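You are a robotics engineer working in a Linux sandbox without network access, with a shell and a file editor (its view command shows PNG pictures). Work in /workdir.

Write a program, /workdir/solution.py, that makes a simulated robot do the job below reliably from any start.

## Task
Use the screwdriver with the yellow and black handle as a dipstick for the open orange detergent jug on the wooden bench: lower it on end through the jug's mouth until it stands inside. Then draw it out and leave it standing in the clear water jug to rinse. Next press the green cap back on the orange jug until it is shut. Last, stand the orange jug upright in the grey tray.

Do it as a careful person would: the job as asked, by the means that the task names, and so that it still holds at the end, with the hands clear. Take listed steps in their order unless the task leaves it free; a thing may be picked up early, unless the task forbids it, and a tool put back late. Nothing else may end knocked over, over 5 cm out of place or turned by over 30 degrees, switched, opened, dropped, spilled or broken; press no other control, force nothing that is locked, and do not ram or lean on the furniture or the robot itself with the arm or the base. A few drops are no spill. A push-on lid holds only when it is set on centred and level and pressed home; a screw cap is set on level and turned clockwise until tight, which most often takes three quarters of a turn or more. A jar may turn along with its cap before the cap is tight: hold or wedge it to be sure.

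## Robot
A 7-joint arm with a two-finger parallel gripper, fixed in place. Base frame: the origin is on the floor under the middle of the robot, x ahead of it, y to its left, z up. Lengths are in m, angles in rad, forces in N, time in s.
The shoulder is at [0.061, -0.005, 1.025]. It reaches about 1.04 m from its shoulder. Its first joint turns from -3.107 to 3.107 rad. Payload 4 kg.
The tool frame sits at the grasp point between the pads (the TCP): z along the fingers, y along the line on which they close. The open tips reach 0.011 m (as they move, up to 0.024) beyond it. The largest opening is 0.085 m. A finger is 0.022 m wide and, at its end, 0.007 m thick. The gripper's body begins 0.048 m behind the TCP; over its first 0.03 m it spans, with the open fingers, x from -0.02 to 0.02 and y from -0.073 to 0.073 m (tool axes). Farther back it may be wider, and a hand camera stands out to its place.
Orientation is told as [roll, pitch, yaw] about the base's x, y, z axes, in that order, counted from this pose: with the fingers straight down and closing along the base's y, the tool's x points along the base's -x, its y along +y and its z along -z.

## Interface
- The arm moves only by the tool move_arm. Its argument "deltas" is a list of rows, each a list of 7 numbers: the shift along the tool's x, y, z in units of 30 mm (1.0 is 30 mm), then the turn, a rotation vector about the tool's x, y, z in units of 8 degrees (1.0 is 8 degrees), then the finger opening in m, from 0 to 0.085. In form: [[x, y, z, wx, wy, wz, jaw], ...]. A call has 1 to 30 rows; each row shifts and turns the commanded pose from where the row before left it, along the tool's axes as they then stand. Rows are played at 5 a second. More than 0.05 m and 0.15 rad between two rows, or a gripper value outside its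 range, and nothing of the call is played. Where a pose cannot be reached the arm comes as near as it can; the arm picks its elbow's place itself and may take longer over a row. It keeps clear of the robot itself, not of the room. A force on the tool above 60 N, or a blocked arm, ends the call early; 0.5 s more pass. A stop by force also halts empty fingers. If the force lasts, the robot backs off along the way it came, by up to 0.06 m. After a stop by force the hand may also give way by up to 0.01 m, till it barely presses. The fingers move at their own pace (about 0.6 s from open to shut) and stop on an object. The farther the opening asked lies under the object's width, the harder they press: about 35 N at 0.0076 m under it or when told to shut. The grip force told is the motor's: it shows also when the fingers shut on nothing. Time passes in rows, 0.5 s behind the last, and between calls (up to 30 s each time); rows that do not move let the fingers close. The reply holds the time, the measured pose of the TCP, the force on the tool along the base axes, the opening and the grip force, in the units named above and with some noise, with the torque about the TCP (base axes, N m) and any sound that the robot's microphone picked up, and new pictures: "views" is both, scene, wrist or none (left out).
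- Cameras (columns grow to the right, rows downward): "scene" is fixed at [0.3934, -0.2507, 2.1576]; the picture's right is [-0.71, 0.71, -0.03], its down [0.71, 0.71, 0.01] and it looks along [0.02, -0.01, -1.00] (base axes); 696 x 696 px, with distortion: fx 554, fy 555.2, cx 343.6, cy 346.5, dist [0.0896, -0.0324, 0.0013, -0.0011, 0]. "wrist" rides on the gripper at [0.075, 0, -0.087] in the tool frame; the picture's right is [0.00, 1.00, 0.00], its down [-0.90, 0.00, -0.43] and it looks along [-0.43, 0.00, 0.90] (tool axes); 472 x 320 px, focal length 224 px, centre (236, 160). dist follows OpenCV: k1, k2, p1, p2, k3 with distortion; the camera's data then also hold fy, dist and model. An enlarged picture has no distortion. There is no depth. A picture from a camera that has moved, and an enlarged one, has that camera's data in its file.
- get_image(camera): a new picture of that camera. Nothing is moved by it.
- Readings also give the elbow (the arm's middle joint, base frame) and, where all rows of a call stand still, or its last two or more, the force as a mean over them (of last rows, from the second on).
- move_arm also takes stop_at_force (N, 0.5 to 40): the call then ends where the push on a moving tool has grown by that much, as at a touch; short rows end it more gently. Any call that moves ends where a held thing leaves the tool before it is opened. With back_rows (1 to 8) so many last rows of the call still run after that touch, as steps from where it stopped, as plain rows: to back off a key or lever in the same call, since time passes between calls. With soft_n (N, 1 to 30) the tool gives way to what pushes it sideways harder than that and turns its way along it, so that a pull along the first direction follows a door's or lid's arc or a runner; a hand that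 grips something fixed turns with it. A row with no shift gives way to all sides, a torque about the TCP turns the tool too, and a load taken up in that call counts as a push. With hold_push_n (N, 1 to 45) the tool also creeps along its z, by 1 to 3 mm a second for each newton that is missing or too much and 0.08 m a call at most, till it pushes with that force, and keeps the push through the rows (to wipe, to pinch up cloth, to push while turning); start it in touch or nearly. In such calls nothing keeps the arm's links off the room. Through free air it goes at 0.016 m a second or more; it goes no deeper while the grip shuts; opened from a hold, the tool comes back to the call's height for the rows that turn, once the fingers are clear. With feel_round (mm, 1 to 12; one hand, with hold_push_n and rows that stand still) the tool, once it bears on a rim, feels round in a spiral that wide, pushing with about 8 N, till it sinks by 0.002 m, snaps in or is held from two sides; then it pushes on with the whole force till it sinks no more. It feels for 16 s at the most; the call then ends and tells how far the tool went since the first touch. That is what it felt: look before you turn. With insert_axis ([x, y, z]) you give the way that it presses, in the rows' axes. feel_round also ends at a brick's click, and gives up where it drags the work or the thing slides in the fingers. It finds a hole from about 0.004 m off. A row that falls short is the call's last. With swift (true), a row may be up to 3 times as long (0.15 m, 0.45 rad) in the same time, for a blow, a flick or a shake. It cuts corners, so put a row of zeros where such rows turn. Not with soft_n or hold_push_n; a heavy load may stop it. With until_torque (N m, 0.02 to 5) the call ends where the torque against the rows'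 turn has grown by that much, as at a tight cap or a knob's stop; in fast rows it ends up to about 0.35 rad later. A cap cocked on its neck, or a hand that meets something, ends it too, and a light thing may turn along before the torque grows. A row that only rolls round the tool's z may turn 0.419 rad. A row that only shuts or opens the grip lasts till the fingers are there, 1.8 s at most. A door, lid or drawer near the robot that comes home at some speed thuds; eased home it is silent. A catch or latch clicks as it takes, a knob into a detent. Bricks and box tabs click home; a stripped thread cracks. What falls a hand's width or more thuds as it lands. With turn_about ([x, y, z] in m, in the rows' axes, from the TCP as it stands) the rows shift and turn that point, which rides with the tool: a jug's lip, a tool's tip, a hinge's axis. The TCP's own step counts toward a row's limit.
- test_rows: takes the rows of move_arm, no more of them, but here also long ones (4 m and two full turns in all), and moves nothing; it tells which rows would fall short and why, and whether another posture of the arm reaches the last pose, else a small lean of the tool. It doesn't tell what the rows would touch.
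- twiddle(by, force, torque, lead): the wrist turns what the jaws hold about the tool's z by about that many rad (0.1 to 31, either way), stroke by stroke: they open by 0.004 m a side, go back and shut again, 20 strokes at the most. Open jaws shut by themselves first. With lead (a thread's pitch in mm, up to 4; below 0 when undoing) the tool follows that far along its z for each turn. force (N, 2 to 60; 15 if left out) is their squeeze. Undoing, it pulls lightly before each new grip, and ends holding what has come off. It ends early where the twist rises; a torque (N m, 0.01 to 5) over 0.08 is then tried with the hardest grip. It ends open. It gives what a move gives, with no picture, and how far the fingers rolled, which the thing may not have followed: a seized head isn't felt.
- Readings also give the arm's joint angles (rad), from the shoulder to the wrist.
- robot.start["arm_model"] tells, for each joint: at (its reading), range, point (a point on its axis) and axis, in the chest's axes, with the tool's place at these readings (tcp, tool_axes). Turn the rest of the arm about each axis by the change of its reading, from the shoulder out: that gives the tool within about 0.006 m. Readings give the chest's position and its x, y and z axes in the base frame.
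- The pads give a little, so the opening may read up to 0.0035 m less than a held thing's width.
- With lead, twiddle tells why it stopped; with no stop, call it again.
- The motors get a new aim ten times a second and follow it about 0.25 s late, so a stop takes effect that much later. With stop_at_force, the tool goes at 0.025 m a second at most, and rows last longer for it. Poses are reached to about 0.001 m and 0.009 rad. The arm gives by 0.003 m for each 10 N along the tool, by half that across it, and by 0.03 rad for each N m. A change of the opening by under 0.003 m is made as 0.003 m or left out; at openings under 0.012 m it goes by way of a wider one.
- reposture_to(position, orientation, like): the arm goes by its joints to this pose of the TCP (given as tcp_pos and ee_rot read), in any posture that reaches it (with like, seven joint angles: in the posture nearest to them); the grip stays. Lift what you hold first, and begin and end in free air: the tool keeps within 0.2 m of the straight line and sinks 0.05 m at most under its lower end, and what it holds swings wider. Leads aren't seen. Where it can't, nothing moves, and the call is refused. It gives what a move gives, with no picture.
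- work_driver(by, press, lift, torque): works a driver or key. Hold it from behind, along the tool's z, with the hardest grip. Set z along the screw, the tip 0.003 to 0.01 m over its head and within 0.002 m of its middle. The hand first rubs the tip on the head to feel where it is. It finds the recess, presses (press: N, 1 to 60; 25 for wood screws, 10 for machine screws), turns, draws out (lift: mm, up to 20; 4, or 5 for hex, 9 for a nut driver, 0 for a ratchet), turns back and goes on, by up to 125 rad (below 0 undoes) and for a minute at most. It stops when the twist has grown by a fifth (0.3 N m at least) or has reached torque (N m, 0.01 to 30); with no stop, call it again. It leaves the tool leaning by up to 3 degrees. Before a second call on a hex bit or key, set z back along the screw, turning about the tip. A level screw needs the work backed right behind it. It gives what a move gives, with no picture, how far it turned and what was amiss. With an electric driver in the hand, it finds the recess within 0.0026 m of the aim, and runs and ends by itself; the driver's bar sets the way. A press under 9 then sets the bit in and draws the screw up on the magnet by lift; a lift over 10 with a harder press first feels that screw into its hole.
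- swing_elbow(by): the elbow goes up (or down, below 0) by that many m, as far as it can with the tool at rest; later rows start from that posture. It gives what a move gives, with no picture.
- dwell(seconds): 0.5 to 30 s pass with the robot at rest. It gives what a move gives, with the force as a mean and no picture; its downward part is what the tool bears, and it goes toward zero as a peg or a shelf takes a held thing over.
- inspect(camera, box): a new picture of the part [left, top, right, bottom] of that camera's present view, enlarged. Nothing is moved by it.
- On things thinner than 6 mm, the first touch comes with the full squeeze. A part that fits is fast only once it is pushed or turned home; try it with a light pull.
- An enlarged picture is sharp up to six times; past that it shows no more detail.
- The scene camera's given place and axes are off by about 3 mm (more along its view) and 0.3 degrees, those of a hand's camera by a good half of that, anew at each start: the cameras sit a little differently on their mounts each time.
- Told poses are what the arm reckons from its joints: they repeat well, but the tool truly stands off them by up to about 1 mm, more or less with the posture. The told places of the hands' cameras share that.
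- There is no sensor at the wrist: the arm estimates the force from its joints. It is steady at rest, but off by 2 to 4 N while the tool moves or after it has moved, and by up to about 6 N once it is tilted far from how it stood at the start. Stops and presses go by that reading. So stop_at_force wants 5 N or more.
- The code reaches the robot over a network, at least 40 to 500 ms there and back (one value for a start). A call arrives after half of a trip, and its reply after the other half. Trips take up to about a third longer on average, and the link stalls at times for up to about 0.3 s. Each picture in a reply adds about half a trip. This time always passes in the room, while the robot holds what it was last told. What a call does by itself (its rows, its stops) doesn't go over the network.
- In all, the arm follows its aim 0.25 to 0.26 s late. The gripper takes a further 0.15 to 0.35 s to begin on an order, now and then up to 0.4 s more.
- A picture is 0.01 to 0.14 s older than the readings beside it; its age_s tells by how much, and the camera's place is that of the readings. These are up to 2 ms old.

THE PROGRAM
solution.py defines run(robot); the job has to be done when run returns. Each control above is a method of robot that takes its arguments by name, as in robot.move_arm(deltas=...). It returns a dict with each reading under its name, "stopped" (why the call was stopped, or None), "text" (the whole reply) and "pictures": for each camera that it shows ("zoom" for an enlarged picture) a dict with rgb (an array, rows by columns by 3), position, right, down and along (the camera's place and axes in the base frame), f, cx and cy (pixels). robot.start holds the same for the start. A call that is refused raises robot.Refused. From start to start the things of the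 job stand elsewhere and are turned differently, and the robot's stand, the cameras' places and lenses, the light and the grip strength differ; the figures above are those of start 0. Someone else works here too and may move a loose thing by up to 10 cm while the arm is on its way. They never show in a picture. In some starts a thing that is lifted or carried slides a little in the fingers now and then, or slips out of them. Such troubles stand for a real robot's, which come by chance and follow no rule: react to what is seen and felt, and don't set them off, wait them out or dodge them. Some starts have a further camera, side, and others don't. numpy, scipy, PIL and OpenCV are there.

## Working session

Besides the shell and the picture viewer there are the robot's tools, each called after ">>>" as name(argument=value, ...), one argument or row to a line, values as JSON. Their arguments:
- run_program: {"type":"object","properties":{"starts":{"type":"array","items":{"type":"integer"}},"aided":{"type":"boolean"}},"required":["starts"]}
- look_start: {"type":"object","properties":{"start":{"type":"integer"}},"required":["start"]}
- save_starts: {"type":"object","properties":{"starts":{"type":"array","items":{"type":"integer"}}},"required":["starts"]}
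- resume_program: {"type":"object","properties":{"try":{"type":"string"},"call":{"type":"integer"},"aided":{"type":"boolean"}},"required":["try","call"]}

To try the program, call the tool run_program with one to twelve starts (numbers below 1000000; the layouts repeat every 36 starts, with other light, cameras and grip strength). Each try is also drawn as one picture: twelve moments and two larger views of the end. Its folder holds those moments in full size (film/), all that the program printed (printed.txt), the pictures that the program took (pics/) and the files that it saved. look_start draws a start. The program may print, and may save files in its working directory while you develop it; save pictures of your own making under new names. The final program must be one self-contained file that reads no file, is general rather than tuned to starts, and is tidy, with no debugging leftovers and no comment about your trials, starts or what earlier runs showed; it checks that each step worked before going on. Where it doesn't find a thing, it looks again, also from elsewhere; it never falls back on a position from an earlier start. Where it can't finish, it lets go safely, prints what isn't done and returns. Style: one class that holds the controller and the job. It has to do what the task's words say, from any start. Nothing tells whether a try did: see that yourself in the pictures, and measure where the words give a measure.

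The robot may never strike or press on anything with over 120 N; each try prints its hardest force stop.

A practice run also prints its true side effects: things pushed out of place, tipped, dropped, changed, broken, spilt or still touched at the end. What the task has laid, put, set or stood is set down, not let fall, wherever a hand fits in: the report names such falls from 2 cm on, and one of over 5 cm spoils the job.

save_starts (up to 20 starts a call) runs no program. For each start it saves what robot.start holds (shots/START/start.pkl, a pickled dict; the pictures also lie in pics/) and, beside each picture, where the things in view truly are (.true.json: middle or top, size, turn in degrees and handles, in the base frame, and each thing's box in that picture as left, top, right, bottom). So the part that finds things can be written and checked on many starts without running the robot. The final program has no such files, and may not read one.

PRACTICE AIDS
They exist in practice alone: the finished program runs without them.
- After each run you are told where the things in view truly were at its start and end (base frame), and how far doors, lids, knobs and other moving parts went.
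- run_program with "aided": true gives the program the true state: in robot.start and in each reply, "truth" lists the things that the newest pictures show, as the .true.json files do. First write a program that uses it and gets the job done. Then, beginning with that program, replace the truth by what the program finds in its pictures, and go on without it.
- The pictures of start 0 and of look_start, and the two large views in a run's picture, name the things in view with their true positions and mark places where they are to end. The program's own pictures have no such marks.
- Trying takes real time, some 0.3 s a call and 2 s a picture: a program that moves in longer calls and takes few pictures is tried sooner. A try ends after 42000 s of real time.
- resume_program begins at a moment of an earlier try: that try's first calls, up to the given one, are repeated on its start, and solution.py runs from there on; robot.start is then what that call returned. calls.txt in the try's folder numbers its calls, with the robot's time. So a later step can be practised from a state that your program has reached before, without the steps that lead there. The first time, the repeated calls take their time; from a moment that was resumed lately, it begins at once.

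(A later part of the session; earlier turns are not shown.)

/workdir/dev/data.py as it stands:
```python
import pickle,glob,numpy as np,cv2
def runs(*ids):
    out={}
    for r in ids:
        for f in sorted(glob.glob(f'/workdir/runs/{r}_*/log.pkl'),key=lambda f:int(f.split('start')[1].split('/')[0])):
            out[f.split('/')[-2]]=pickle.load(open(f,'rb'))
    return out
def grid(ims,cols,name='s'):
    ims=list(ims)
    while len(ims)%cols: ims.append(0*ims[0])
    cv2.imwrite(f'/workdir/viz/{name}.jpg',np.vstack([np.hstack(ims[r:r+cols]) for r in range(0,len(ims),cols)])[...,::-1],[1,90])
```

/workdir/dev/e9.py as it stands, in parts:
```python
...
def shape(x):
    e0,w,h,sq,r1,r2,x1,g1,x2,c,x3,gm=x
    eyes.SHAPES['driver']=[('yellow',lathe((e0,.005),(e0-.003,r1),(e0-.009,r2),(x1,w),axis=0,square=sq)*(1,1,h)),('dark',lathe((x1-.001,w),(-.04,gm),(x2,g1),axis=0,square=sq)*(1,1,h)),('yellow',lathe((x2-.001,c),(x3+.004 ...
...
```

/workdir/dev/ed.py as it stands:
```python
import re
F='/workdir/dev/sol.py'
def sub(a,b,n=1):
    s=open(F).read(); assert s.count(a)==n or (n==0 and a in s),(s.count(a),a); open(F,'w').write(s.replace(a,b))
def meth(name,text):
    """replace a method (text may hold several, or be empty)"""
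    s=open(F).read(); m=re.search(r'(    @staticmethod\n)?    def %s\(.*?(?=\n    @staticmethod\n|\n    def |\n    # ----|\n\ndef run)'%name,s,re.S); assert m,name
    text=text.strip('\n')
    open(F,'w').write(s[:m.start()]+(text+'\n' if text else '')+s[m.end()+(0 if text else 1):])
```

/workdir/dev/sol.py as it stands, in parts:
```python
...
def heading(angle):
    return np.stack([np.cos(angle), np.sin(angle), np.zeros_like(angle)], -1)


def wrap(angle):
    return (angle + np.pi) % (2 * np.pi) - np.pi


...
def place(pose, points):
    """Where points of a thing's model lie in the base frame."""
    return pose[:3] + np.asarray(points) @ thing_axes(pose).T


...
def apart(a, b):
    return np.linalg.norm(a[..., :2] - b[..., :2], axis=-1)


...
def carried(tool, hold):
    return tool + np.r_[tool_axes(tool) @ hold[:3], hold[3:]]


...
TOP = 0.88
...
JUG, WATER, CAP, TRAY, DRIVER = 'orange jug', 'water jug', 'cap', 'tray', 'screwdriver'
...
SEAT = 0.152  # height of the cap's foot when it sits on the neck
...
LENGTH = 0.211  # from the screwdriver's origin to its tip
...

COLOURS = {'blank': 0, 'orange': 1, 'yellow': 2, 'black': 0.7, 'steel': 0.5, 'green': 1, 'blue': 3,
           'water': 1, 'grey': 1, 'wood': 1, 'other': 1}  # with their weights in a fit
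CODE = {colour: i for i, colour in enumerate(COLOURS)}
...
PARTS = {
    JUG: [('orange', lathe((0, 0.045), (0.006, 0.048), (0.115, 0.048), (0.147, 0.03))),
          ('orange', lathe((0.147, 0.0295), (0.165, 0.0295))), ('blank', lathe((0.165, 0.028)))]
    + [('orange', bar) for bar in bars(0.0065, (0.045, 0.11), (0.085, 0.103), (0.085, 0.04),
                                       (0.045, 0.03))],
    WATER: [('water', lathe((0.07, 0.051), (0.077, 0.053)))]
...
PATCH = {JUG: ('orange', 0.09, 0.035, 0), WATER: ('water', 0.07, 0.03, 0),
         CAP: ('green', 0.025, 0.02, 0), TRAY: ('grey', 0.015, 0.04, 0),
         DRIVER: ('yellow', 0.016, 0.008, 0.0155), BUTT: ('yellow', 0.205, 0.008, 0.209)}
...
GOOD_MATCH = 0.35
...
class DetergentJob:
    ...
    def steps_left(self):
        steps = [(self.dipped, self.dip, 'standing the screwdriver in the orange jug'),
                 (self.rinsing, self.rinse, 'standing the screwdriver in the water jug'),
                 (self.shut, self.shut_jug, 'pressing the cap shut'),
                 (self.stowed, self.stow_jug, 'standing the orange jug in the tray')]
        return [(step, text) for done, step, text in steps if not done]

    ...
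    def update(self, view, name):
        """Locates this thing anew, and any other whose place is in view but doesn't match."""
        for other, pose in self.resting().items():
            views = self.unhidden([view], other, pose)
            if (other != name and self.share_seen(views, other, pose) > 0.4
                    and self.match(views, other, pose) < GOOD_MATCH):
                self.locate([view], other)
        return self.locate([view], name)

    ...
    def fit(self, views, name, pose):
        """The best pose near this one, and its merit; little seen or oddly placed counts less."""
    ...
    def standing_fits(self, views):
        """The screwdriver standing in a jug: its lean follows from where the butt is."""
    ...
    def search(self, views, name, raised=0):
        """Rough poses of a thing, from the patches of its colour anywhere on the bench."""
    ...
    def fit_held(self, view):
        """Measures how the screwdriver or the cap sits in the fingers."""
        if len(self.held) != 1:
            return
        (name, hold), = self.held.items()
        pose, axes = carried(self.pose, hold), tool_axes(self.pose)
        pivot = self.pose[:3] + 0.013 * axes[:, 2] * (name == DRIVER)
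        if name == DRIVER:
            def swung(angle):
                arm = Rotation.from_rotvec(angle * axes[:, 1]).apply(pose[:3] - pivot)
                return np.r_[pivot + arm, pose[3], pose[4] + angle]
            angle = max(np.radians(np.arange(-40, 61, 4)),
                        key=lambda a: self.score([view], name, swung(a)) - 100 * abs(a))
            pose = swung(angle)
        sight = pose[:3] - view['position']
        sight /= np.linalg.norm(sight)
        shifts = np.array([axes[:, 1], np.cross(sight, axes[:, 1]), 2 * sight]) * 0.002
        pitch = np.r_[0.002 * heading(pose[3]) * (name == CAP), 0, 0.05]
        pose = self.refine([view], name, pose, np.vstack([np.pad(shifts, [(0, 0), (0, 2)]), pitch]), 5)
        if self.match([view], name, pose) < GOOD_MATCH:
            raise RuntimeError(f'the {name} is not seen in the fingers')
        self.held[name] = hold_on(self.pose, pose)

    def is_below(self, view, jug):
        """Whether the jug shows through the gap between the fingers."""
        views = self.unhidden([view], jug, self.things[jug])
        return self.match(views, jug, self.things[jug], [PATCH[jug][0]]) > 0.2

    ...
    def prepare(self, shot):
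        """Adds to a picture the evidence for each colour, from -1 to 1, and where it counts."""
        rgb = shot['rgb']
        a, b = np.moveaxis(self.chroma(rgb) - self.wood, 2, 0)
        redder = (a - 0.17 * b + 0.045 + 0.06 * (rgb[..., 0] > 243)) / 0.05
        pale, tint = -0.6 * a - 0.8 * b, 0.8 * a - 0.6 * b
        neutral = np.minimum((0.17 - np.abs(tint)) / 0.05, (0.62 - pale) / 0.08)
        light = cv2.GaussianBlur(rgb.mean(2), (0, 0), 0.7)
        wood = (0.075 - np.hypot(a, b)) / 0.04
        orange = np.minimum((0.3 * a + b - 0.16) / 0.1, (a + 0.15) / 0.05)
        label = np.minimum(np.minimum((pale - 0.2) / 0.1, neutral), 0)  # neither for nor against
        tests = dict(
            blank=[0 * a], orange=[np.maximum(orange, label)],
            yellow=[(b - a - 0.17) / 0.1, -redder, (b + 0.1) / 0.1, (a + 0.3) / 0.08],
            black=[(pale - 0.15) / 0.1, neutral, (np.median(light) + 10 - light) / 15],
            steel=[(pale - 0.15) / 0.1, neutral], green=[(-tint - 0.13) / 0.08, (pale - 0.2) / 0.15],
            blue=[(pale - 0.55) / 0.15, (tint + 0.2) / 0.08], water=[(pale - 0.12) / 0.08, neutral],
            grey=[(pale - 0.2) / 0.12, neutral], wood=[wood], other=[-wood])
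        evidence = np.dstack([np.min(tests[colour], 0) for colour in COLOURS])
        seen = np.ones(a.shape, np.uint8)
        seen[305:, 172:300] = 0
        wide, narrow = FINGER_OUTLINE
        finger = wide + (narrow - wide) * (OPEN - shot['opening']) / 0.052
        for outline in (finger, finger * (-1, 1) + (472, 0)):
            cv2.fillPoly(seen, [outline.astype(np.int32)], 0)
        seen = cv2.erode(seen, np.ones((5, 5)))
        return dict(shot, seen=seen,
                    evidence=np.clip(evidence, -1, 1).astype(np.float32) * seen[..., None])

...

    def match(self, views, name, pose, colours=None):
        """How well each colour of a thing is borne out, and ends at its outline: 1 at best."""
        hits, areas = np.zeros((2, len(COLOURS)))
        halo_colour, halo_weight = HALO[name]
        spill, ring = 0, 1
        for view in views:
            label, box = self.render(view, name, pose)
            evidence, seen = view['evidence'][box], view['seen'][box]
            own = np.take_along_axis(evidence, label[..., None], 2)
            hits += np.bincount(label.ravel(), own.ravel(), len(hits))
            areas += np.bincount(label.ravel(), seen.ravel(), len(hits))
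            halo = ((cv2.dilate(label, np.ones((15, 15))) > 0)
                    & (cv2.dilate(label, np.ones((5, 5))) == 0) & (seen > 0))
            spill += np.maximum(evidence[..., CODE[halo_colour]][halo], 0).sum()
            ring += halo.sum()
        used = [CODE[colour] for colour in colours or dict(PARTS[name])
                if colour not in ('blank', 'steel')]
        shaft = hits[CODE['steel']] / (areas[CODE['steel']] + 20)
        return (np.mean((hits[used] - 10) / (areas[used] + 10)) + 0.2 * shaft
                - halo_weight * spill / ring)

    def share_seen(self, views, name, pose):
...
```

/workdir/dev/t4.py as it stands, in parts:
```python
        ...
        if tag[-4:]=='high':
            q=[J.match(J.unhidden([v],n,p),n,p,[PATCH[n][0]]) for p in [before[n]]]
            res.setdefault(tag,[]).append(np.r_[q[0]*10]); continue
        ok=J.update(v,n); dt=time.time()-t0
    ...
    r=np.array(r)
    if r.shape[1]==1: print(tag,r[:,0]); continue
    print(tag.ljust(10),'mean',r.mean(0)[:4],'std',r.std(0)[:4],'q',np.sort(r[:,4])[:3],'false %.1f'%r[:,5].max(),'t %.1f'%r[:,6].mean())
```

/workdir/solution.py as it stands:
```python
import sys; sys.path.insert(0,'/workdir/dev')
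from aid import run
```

View /workdir/viz/s.jpg

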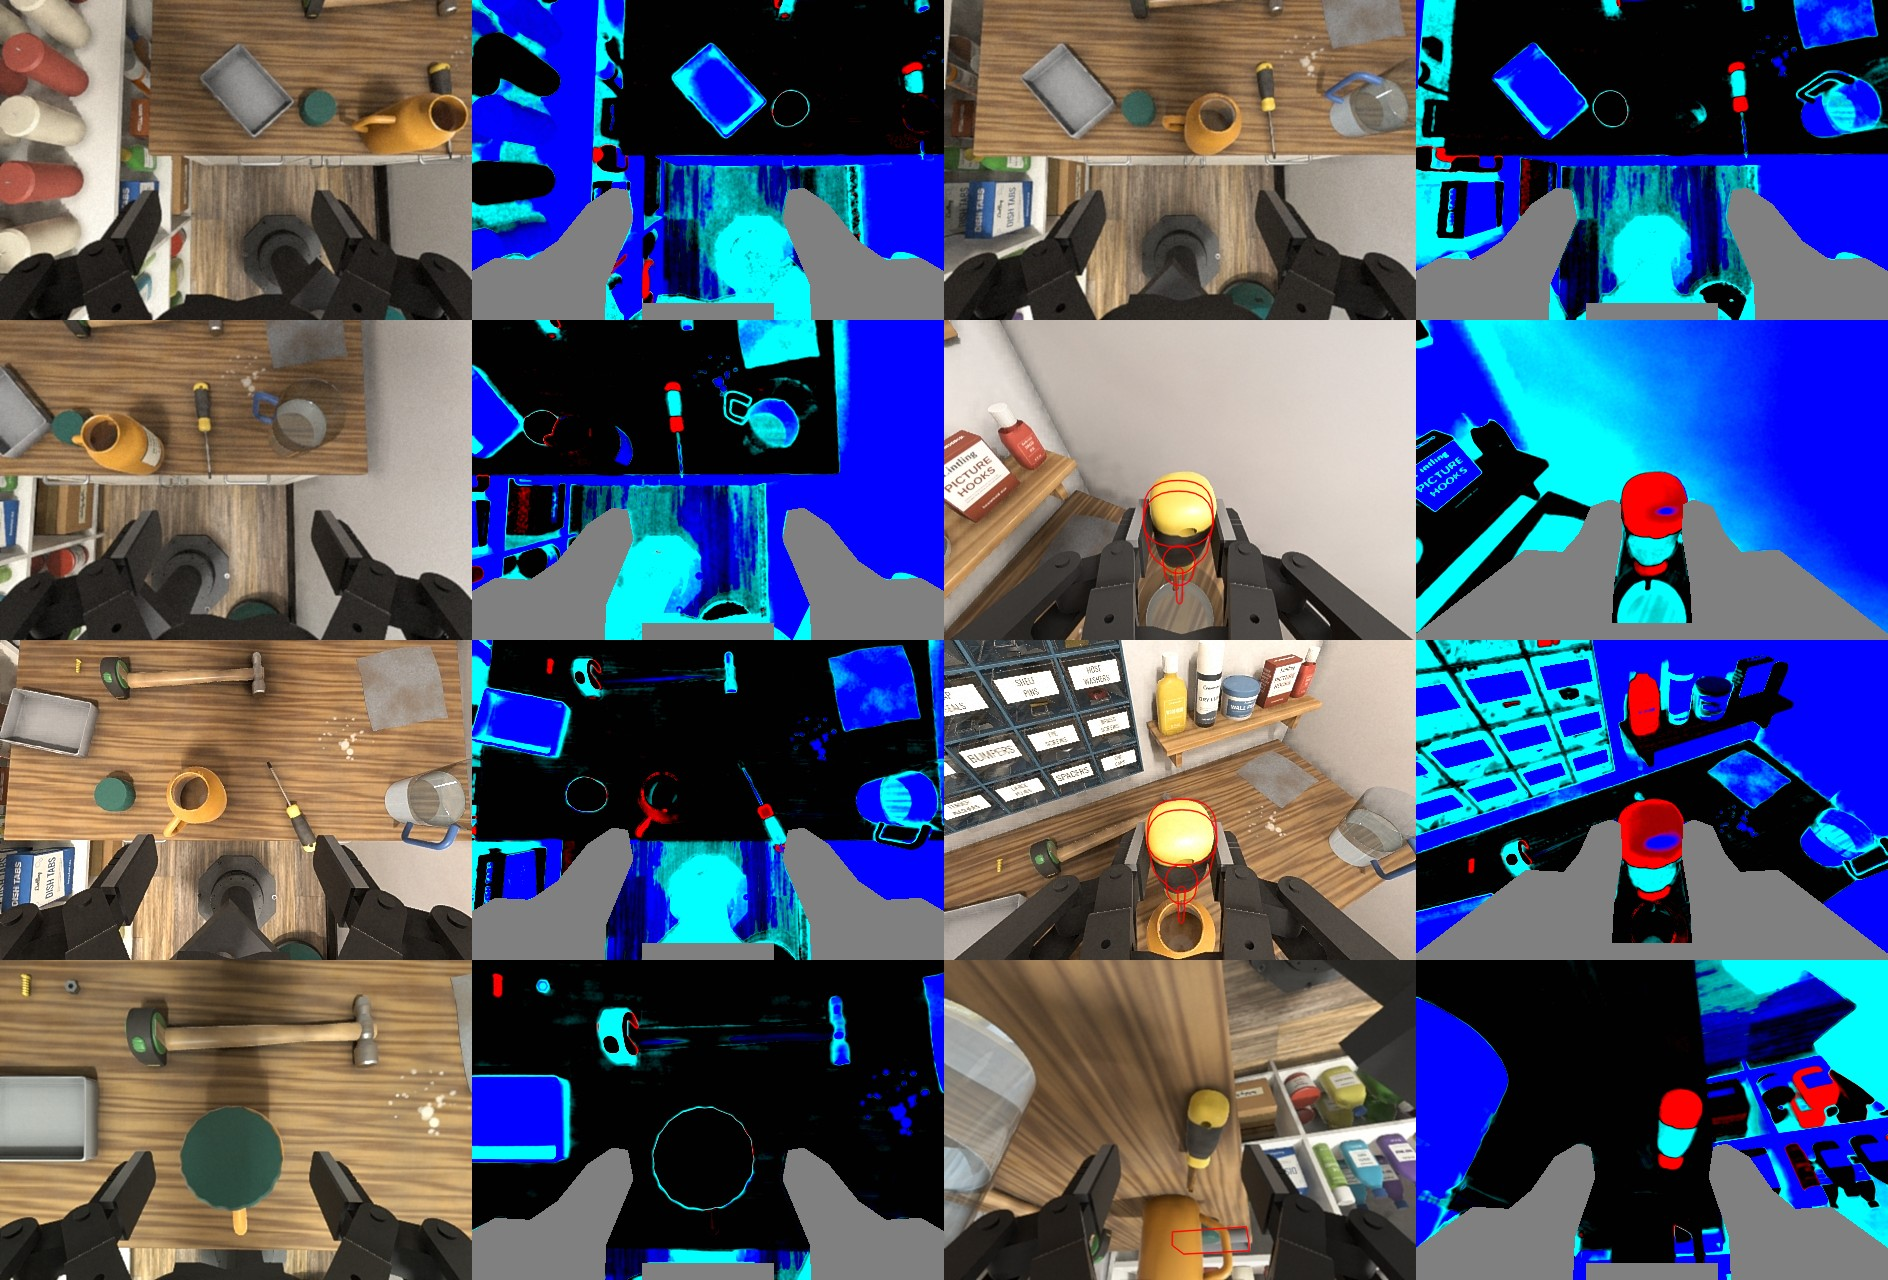

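```bash
cd /workdir/dev; python - <<'EOF'
from ed import *
sub("COLOURS = {'blank': 0, 'orange': 1, 'yellow': 2, 'black': 0.7, 'steel': 0.5, 'green': 1, 'blue': 3,\n           'water': 1,","COLOURS = {'none': 0, 'blank': 0, 'orange': 1, 'yellow': 2, 'black': 0.7, 'steel': 0.5, 'green': 1,\n           'blue': 3, 'water': 1,")
sub("blank=[0 * a], orange","none=[0 * a], blank=[0 * a], orange")
sub("(np.median(light) + 10 - light) / 15","(120 - light) / 20")
sub("def match(self, views, name, pose, colours=None):","def match(self, views, name, pose, only=None):")
sub("""        used = [CODE[colour] for colour in colours or dict(PARTS[name])
                if colour not in ('blank', 'steel')]
        shaft = hits[CODE['steel']] / (areas[CODE['steel']] + 20)
        return (np.mean((hits[used] - 10) / (areas[used] + 10)) + 0.2 * shaft
                - halo_weight * spill / ring)
""","""        shares = (hits - 10) / (areas + 10)
        if only:
            return shares[CODE[only]]
        plain = [CODE[colour] for colour in dict(PARTS[name]) if colour not in ('blank', 'steel')]
        shaft = hits[CODE['steel']] / (areas[CODE['steel']] + 20)
        return shares[plain].mean() + 0.2 * shaft - halo_weight * spill / ring
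""")
sub("if self.match([view], name, pose) < GOOD_MATCH:","if self.match([view], name, pose, PATCH[name][0]) < GOOD_MATCH:")
sub("self.things[jug], [PATCH[jug][0]]) > 0.2","self.things[jug], PATCH[jug][0]) > 0.25")
sub("self.locate([view], other)","self.locate([view], other, 0.16)")
sub("return self.locate([view], name)","return self.locate([view], name, 0.16)")
meth('locate','''
    def locate(self, views, name, within=None):
        """Keeps the best fit of a thing, anywhere or this near to its last place, if it is good."""
        starts = self.search(views, name) + (self.search(views, CAP, SEAT) if name == CAP else [])
        fits = [self.fit(views, name, pose) for pose in starts]
        if name == DRIVER:
            fits += self.standing_fits(views)
        if within:
            fits = [fit for fit in fits if apart(fit[1], self.things[name]) < within]
        if name in self.things and name != CAP:
            x, y, _, azimuth, _ = self.things[name]
            merit, pose = self.fit(views, name, np.array([x, y, TOP + PATCH[name][3], azimuth, 0]))
            fits.append((merit + 0.05, pose))
        merit, pose = max(fits, key=lambda fit: fit[0], default=(0, None))
        if merit > GOOD_MATCH:
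            self.things[name] = pose
        return merit > GOOD_MATCH
''')
s=open('t4.py').read().replace("[PATCH[n][0]]) for p in [before[n]]]","PATCH[n][0]) for p in [before[n]]+[before[n]+np.r_[.04*heading(J.pose[3]+a),0,0] for a in (0,1.57,3.14)]]").replace("np.r_[q[0]*10]","np.array(q)*10").replace("if r.shape[1]==1: print(tag,r[:,0])","if r.shape[1]==4: print(tag,r.T)")
open('t4.py','w').write(s)
EOF
cat > dbg.py <<'EOF'
"""logging wrapper: prints what the controller believes against the truth (if given); never feeds the truth back"""
import sys,pickle,traceback,numpy as np,sol
from sol import *
np.set_printoptions(precision=3,suppress=True,linewidth=250)
NAMES={JUG:('detergent jug',.0228),WATER:('water jug',.022),CAP:('detergent jug cap',0),TRAY:('odds and ends tray',0),DRIVER:('flat screwdriver',.104)}
def tpose(o,n):
    c=np.array(o['centre']); a=np.radians(o['yaw'])
    if n==DRIVER:
        d=np.array(o['handles'][0])-c; d/=np.linalg.norm(d); return np.r_[c+d*.104,np.arctan2(d[1],d[0]),np.arcsin(d[2])]
    return np.r_[(c-NAMES[n][1]*heading(a))[:2],c[2]-o['size'][2]/2,a,np.radians(o['tilt'])]
def mm(x): return (np.array(x)*1000).round().astype(int)
class Dbg(DetergentJob):
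    def __init__(s,robot):
        s.log=[]; s.T={}; s.f=open('log.txt','w'); s.calls=0; super().__init__(robot)
    def say(s,*a): print('%.0f'%s.reading['time_s'],*a,file=s.f,flush=True)
    def stack(s): return '/'.join(f.name for f in traceback.extract_stack() if f.filename.endswith('sol.py') and f.name not in('run','look','shoot','observe','move','feel','look_at'))
    def play(s,rows,views='none',**k):
        r=super().play(rows,views,**k); s.calls+=1
        h=[l for l in r['text'].splitlines() if l.startswith('heard')]
        if h: s.say('HEARD',h,s.stack())
        if r['stopped'] and 'as much as' not in r['stopped']: s.say('STOP',r['stopped'])
        if r.get('truth'): s.T={n:tpose(o,n) for o in r['truth'] for n in NAMES if NAMES[n][0]==o['name']}
        return r
    def move(s,*g,**k):
        ok=super().move(*g,**k); r=s.reading
        s.say(' mv',s.stack(),g[-1],len(g),'err',mm(r['tcp_pos']-g[-1][:3]),r['ft_force'],r['grip_width'],'' if ok else 'TOUCH'); return ok
    def grip(s,o):
        w=super().grip(o); s.say(' grip',o,w,s.reading['grasp_force']); return w
    def shoot(s):
        p=super().shoot(); s.log.append(dict(tag=s.stack(),shot=p,T=dict(s.T),reading={k:v for k,v in s.reading.items() if k not in('pictures','truth')},
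            state=pickle.loads(pickle.dumps({k:getattr(s,k) for k in('pose','things','held','bench','wood','mount')})))); s.say('PIC',len(s.log)-1,s.stack()); return p
    def locate(s,views,n,within=None):
        old=s.things.get(n); ok=super().locate(views,n,within); p=s.things.get(n)
        s.say('  loc',n,ok,p,'moved',None if old is None else mm((p-old)[:3]),*(('err',mm((p-s.T[n])[:3]),round(np.degrees(wrap(p[3]-s.T[n][3])))) if n in s.T and ok else ()))
        return ok
    def fit_held(s,v):
        super().fit_held(v)
        if len(s.held)==1:
            (n,h),=s.held.items(); p=carried(s.pose,h); e=()
            if n in s.T: t=s.T[n]; e=('err',mm((p-t)[:3]))+(('tip',mm(place(p,(-LENGTH,0,0))-place(t,(-LENGTH,0,0)))) if n==DRIVER else ('true tilt',round(np.degrees(t[4]))))
            s.say('  held',n,mm(h[:3]),'%.1f %.1f'%(np.degrees(h[4]),np.degrees(p[4])),*e)
    def get_clear(s):
        s.say('CLEAR',[t for _,t in s.steps_left()]); super().get_clear()
def run(robot,cls=Dbg):
    J=cls(robot); import builtins; sol.print=lambda *a:(builtins.print('%.0f'%J.reading['time_s'],*a),J.say('TROUBLE',*a))
    try: J.run()
    except Exception: traceback.print_exc(file=J.f); print(traceback.format_exc()[-400:])
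    finally: J.f.close(); pickle.dump(J.log,open('log.pkl','wb'))
EOF
printf "import sys\nsys.path.insert(0,'/workdir/dev')\nfrom dbg import run\n" > ../solution.py
timeout 500 python t4.py 008 > /tmp/a.txt 2>&1 & timeout 500 python t4.py 009 | cut -c1-140; wait; grep -v mean /tmp/a.txt; timeout 200 python t2.py | cut -c1-12,100-200
```

```text
009_start9 left JUMP screwdriver [   -6.5     6.6  -191.6  3403.4 -1231.4]
009_start13 cap_on JUMP cap [    5.6    -1.9    13.1 -2111.8     0. ]
009_start13 jug3 JUMP cap [    4.1    -0.9    12.4 -2111.8     0. ]
009_start13 jug_pre JUMP cap [    5.6    -1.9    12.5 -2111.8     0. ]
water      mean [0.6 0.8 0.  0. ] std [2.3 1.9 0.  0. ] q [6.5 6.6 6.6] false 4.9 t 0.3
jug        mean [1.1 1.1 0.  0.1] std [2.1 1.6 0.  0.6] q [6.7 8.7 8.9] false -5.0 t 0.2
driver     mean [ 0.1  0.8  0.  -0.1] std [2.5 1.9 0.  0.3] q [6.8 9.  9.7] false 6.6 t 0.2
reloc_pre  mean [ 1.1  1.   0.  -0.2] std [1.6 2.5 0.  0.4] q [ 6.9  9.2 10.1] false 3.8 t 0.2
pre        mean [1.3 1.1 0.  0. ] std [2.2 2.5 0.  0.5] q [6.4 7.2 8. ] false 4.2 t 0.2
jug_side   mean [1.7 0.9 0.  0.1] std [2.8 2.1 0.  1. ] q [8.5 9.  9.2] false 0.7 t 0.2
jug_high [[ 6.8  8.8  8.8  9.1  7.6  8.2  9.6]
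 [-1.8  0.4 -0.9  0.6 -0.7  0.3  0. ]
 [-6.1 -2.7 -4.8 -2.2 -6.7 -4.6 -4.6]
 [-0.6  0.2 -1.3  1.4  4.  -2.1 -1. ]]
water_side mean [5.  0.8 0.  0.3] std [4.7 1.7 0.  0.7] q [5.9 6.1 6.9] false 3.1 t 0.3
water_high [[9.6 9.6 9.9 9.8 9.9 9.9 9.9]
 [5.3 5.4 4.7 9.3 9.1 7.2 6.6]
 [5.7 5.4 4.  6.9 6.3 5.6 6.4]
 [9.6 9.7 9.7 9.7 9.7 9.7 9.7]]
left       mean [  1.5  -0.3 -30.7 -21.6] std [ 3.1  4.  65.7 58.6] q [7.  7.1 9.3] false 6.0 t 0.2
rinsing    mean [ 0.3  1.2 -3.3  1. ] std [3.3 2.3 1.2 3.3] q [8.2 9.2 9.3] false 5.1 t 0.2
jug2       mean [ 1.2  1.1  0.  -0.1] std [2.3 1.7 0.  0.8] q [6.5 8.8 9. ] false -0.1 t 0.1
cap        mean [0.6 1.  0.  0. ] std [1.5 1.8 0.  0. ] q [9.7 9.7 9.9] false -5.0 t 0.1
cap_pre    mean [1.3 1.  0.  0. ] std [1.1 1.5 0.  0. ] q [7.9 8.1 8.4] false -5.0 t 0.0
cap_side   mean [1.5 0.8 0.  4.4] std [2.5 1.7 0.  7.4] q [8.  8.9 9.1] false -5.0 t 0.2
cap_on     mean [1.8 0.9 3.9 0. ] std [2.1 1.9 4.8 0. ] q [9.5 9.5 9.5] false -0.0 t 0.1
tray       mean [ 1.3  0.7  0.  -0.1] std [2.2 2.4 0.  0.6] q [8.1 8.9 9.8] false -0.1 t 0.1
jug3       mean [0.9 0.8 4.8 0. ] std [1.9 2.  4.2 0. ] q [9.6 9.7 9.7] false -3.6 t 0.1
jug_pre    mean [1.7 1.  4.1 0. ] std [2.2 1.8 4.4 0. ] q [8.4 8.8 9. ] false -0.0 t 0.1
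jug_carry  mean [1.4 1.  0.  0.1] std [2.7 2.  0.  0.6] q [6.9 7.4 7.9] false -2.2 t 0.1
done       mean [0.7 0.9 1.2 0. ] std [1.9 2.6 5.2 0. ] q [9.6 9.7 9.7] false -5.0 t 0.1
jug_high [[ 8.6  8.8  9.2  9.1  8.3  5.9]
 [ 3.  -2.1 -0.7 -1.   0.9 -0.3]
 [-1.2 -1.1 -8.2 -5.5 -6.  -4.2]
 [ 5.  -0.1  2.6  1.8  2.5 -3.3]]
water_high [[9.9 9.9 9.9 9.7 9.9 9.6]
 [7.7 5.5 6.3 7.  6.4 8.5]
 [5.  5.2 6.9 4.8 6.1 9.3]
 [9.7 9.6 9.7 9.7 9.7 9.6]]
008_start1 |1 [ 2 -2  1] -0.01 | scr 0.80 [2 0 0] 0.34 3s
008_start2 | [ 1 -2  0] 0.44 | scr 0.76 [-2 -2  0] 0.41 3s
008_start3 | 2 0] 0.40 | scr 0.91 [ 0 -1 -1] 0.39 3s
008_start4 | [-4  3 -1] 0.20 | scr 0.89 [-2  2 -1] 0.67 3s
008_start5 | [ 1 -2  0] 0.45 | scr 0.88 [0 0 0] 0.41 3s
008_start6 |.92 [ 0 -1  1] 0.55 | scr 0.60 [1 4 2] 0.35 3s
009_start7 | 1] 0.48 | scr 0.84 [2 4 0] 0.35 3s
009_start8 |2 -2  0] 0.30 | scr 0.81 [ 1  1 -1] 0.42 3s
009_start9 |2 -1  0] -0.08 | scr 0.53 [-2  1  0] -0.04 3s
009_start10 6 [-2 -4  0] 0.32 | scr 0.90 [-4 -2 -1] 0.45 3s
009_start11 [0 6 0] -0.05 | scr 0.82 [2 7 0] 0.34 3s
009_start12  -2 -1] 0.46 | scr 0.87 [1 0 0] 0.43 3s
009_start13  -3 -1] 0.39 | scr 0.74 [-2 -3 -2] 0.47 3s
009_start14 5 [ 4  1 -1] -0.07 | scr 0.78 [ 1 -3  0] 0.35 3s
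```

>>> run_program(
  starts=[15,16],
  aided=true,
)

```text
start 15: the program ran to its end; ended at 743 s after 329 calls; force stops 1, the hardest at 77 N; side effects: none; picture: runs/010_start15/film.png
truly, at the start (base frame, m): flat screwdriver middle [0.353, -0.521, 0.895], turned -32.0 degrees; detergent jug middle [0.53, -0.378, 0.962], turned -39.0 degrees; water jug middle [0.211, -0.641, 0.955], turned 143.0 degrees; odds and ends tray middle [0.762, -0.126, 0.895], turned 103.0 degrees
truly, at the end (base frame, m): flat screwdriver middle [0.223, -0.674, 0.988], turned 79.0 degrees; detergent jug middle [0.625, -0.178, 0.962], turned -79.0 degrees; water jug middle [0.211, -0.641, 0.955], turned 143.0 degrees; odds and ends tray middle [0.762, -0.126, 0.895], turned 103.0 degrees; detergent jug cap middle [0.621, -0.156, 1.051], turned 109.0 degrees; fender washer middle [0.797, -0.385, 1.07], turned -130.0 degrees; felt pad middle [0.854, -0.328, 1.211], turned -132.0 degrees; bumper middle [0.743, -0.439, 1.141], turned -127.0 degrees; fender washers drawer middle [0.817, -0.403, 1.084], slid to 0.0 (shut 0.0, open 0.105); lock nuts drawer middle [0.872, -0.348, 1.084], slid to 0.0 (shut 0.0, open 0.105); cable clips drawer middle [0.817, -0.403, 1.154], slid to -0.0 (shut 0.0, open 0.105); dowels drawer middle [0.872, -0.348, 1.154], slid to 0.0 (shut 0.0, open 0.105); tap seal middle [0.741, -0.441, 1.211], turned -139.0 degrees; large plugs drawer middle [0.762, -0.458, 1.084], slid to 0.0 (shut 0.0, open 0.105); carriage bolts drawer middle [0.928, -0.293, 1.084], slid to -0.0 (shut 0.0, open 0.105); tape measure middle [0.732, -0.414, 0.913], turned 135.0 degrees
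truly, parts that move: machine bolts drawer slides from 0 (shut) to 105 (open) mm: 0 at the start, 0 to 0 on the way, 0 at the end; wire nuts drawer slides from 0 (shut) to 105 (open) mm: 0 at the start, 0 to 0 on the way, 0 at the end; hex nuts drawer slides from 0 (shut) to 105 (open) mm: 0 at the start, 0 to 0 on the way, 0 at the end; tap seals drawer slides from 0 (shut) to 105 (open) mm: 0 at the start, 0 to 0 on the way, 0 at the end; long screws drawer slides from 0 (shut) to 105 (open) mm: 0 at the start, 0 to 0 on the way, 0 at the end; felt pads drawer slides from 0 (shut) to 105 (open) mm: -0 at the start, -0 to -0 on the way, -0 at the end; cable clips drawer slides from 0 (shut) to 105 (open) mm: -0 at the start, -0 to -0 on the way, -0 at the end; wall plugs drawer slides from 0 (shut) to 105 (open) mm: -0 at the start, -0 to -0 on the way, -0 at the end
149 Trouble: the hand met something on its way
311 Trouble: the orange jug is not seen where it was
352 Trouble: not seen: orange jug
398 Trouble: not seen: orange jug
444 Trouble: not seen: orange jug
489 Trouble: not seen: orange jug
535 Trouble: not seen: orange jug
582 Trouble: not seen: orange jug
631 Trouble: not seen: orange jug
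679 Trouble: not seen: orange jug
726 Trouble: not seen: orange jug
736 Trouble: the arm was stopped in row 13: the force on the tool passed its limit at 77 N (the readings are from after the stop); the commanded pose is now the measured one
743 Not done: pressing the cap shut
743 Not done: standing the orange jug in the tray

start 16: the program ran to its end; ended at 449 s after 175 calls; force stops 0; side effects: none; picture: runs/010_start16/film.png
truly, at the start (base frame, m): flat screwdriver middle [0.255, -0.491, 0.895], turned -58.0 degrees; detergent jug middle [0.344, -0.39, 0.962], turned 52.0 degrees; water jug middle [0.08, -0.729, 0.955], turned -29.0 degrees; odds and ends tray middle [0.714, -0.069, 0.895], turned -48.0 degrees
truly, at the end (base frame, m): flat screwdriver middle [0.335, -0.506, 0.895], turned 30.0 degrees; detergent jug middle [0.344, -0.39, 0.962], turned 52.0 degrees; water jug middle [0.08, -0.729, 0.955], turned -29.0 degrees; odds and ends tray middle [0.714, -0.069, 0.895], turned -48.0 degrees; sandpaper drawer middle [0.267, -0.621, 0.75], slid to 0.0 (shut 0.0, open 0.32); hammer middle [0.543, -0.617, 0.896], turned -132.0 degrees; gray shop rag middle [0.298, -0.838, 0.881], its own corners [[0.275, -0.711, 0.883], [0.174, -0.856, 0.881], [0.319, -0.959, 0.881], [0.42, -0.814, 0.881]], 100% lying open; detergent jug cap middle [0.472, -0.305, 0.899], turned 135.0 degrees; wall filler tub middle [0.452, -0.809, 1.111], turned -136.0 degrees; dry lube can middle [0.513, -0.741, 1.156], turned -144.0 degrees; wood glue bottle middle [0.572, -0.687, 1.151], turned -137.0 degrees; picture hooks box middle [0.375, -0.884, 1.126], turned -134.0 degrees; tape measure middle [0.658, -0.488, 0.913], turned 135.0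 degrees; end caps drawer middle [0.652, -0.568, 1.084], slid to 0.0 (shut 0.0, open 0.105); thread seal bottle middle [0.314, -0.946, 1.131], turned -132.0 degrees; brass screws drawer middle [0.652, -0.568, 1.154], slid to 0.0 (shut 0.0, open 0.105)
truly, parts that move: machine bolts drawer slides from 0 (shut) to 105 (open) mm: 0 at the start, 0 to 0 on the way, 0 at the end; wall plugs drawer slides from 0 (shut) to 105 (open) mm: -0 at the start, -0 to -0 on the way, -0 at the end; hose washers drawer slides from 0 (shut) to 105 (open) mm: 0 at the start, 0 to 0 on the way, 0 at the end; brass screws drawer slides from 0 (shut) to 105 (open) mm: 0 at the start, 0 to 0 on the way, 0 at the end; sandpaper drawer slides from 0 (shut) to 320 (open) mm: 0 at the start, 0 to 0 on the way, 0 at the end; end caps drawer slides from 0 (shut) to 105 (open) mm: 0 at the start, 0 to 0 on the way, 0 at the end; eye screws drawer slides from 0 (shut) to 105 (open) mm: 0 at the start, 0 to 0 on the way, 0 at the end; spacers drawer slides from 0 (shut) to 105 (open) mm: -0 at the start, -0 to -0 on the way, -0 at the end
122 Trouble: no pose of the arm has room
153 Trouble: no pose of the arm has room
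181 Trouble: no pose of the arm has room
208 Trouble: no pose of the arm has room
236 Trouble: no pose of the arm has room
265 Trouble: no pose of the arm has room
292 Trouble: no pose of the arm has room
323 Trouble: no pose of the arm has room
350 Trouble: no pose of the arm has room
378 Trouble: no pose of the arm has room
406 Trouble: no pose of the arm has room
434 Trouble: no pose of the arm has room
449 Not done: standing the screwdriver in the water jug
449 Not done: pressing the cap shut
449 Not done: standing the orange jug in the tray
```

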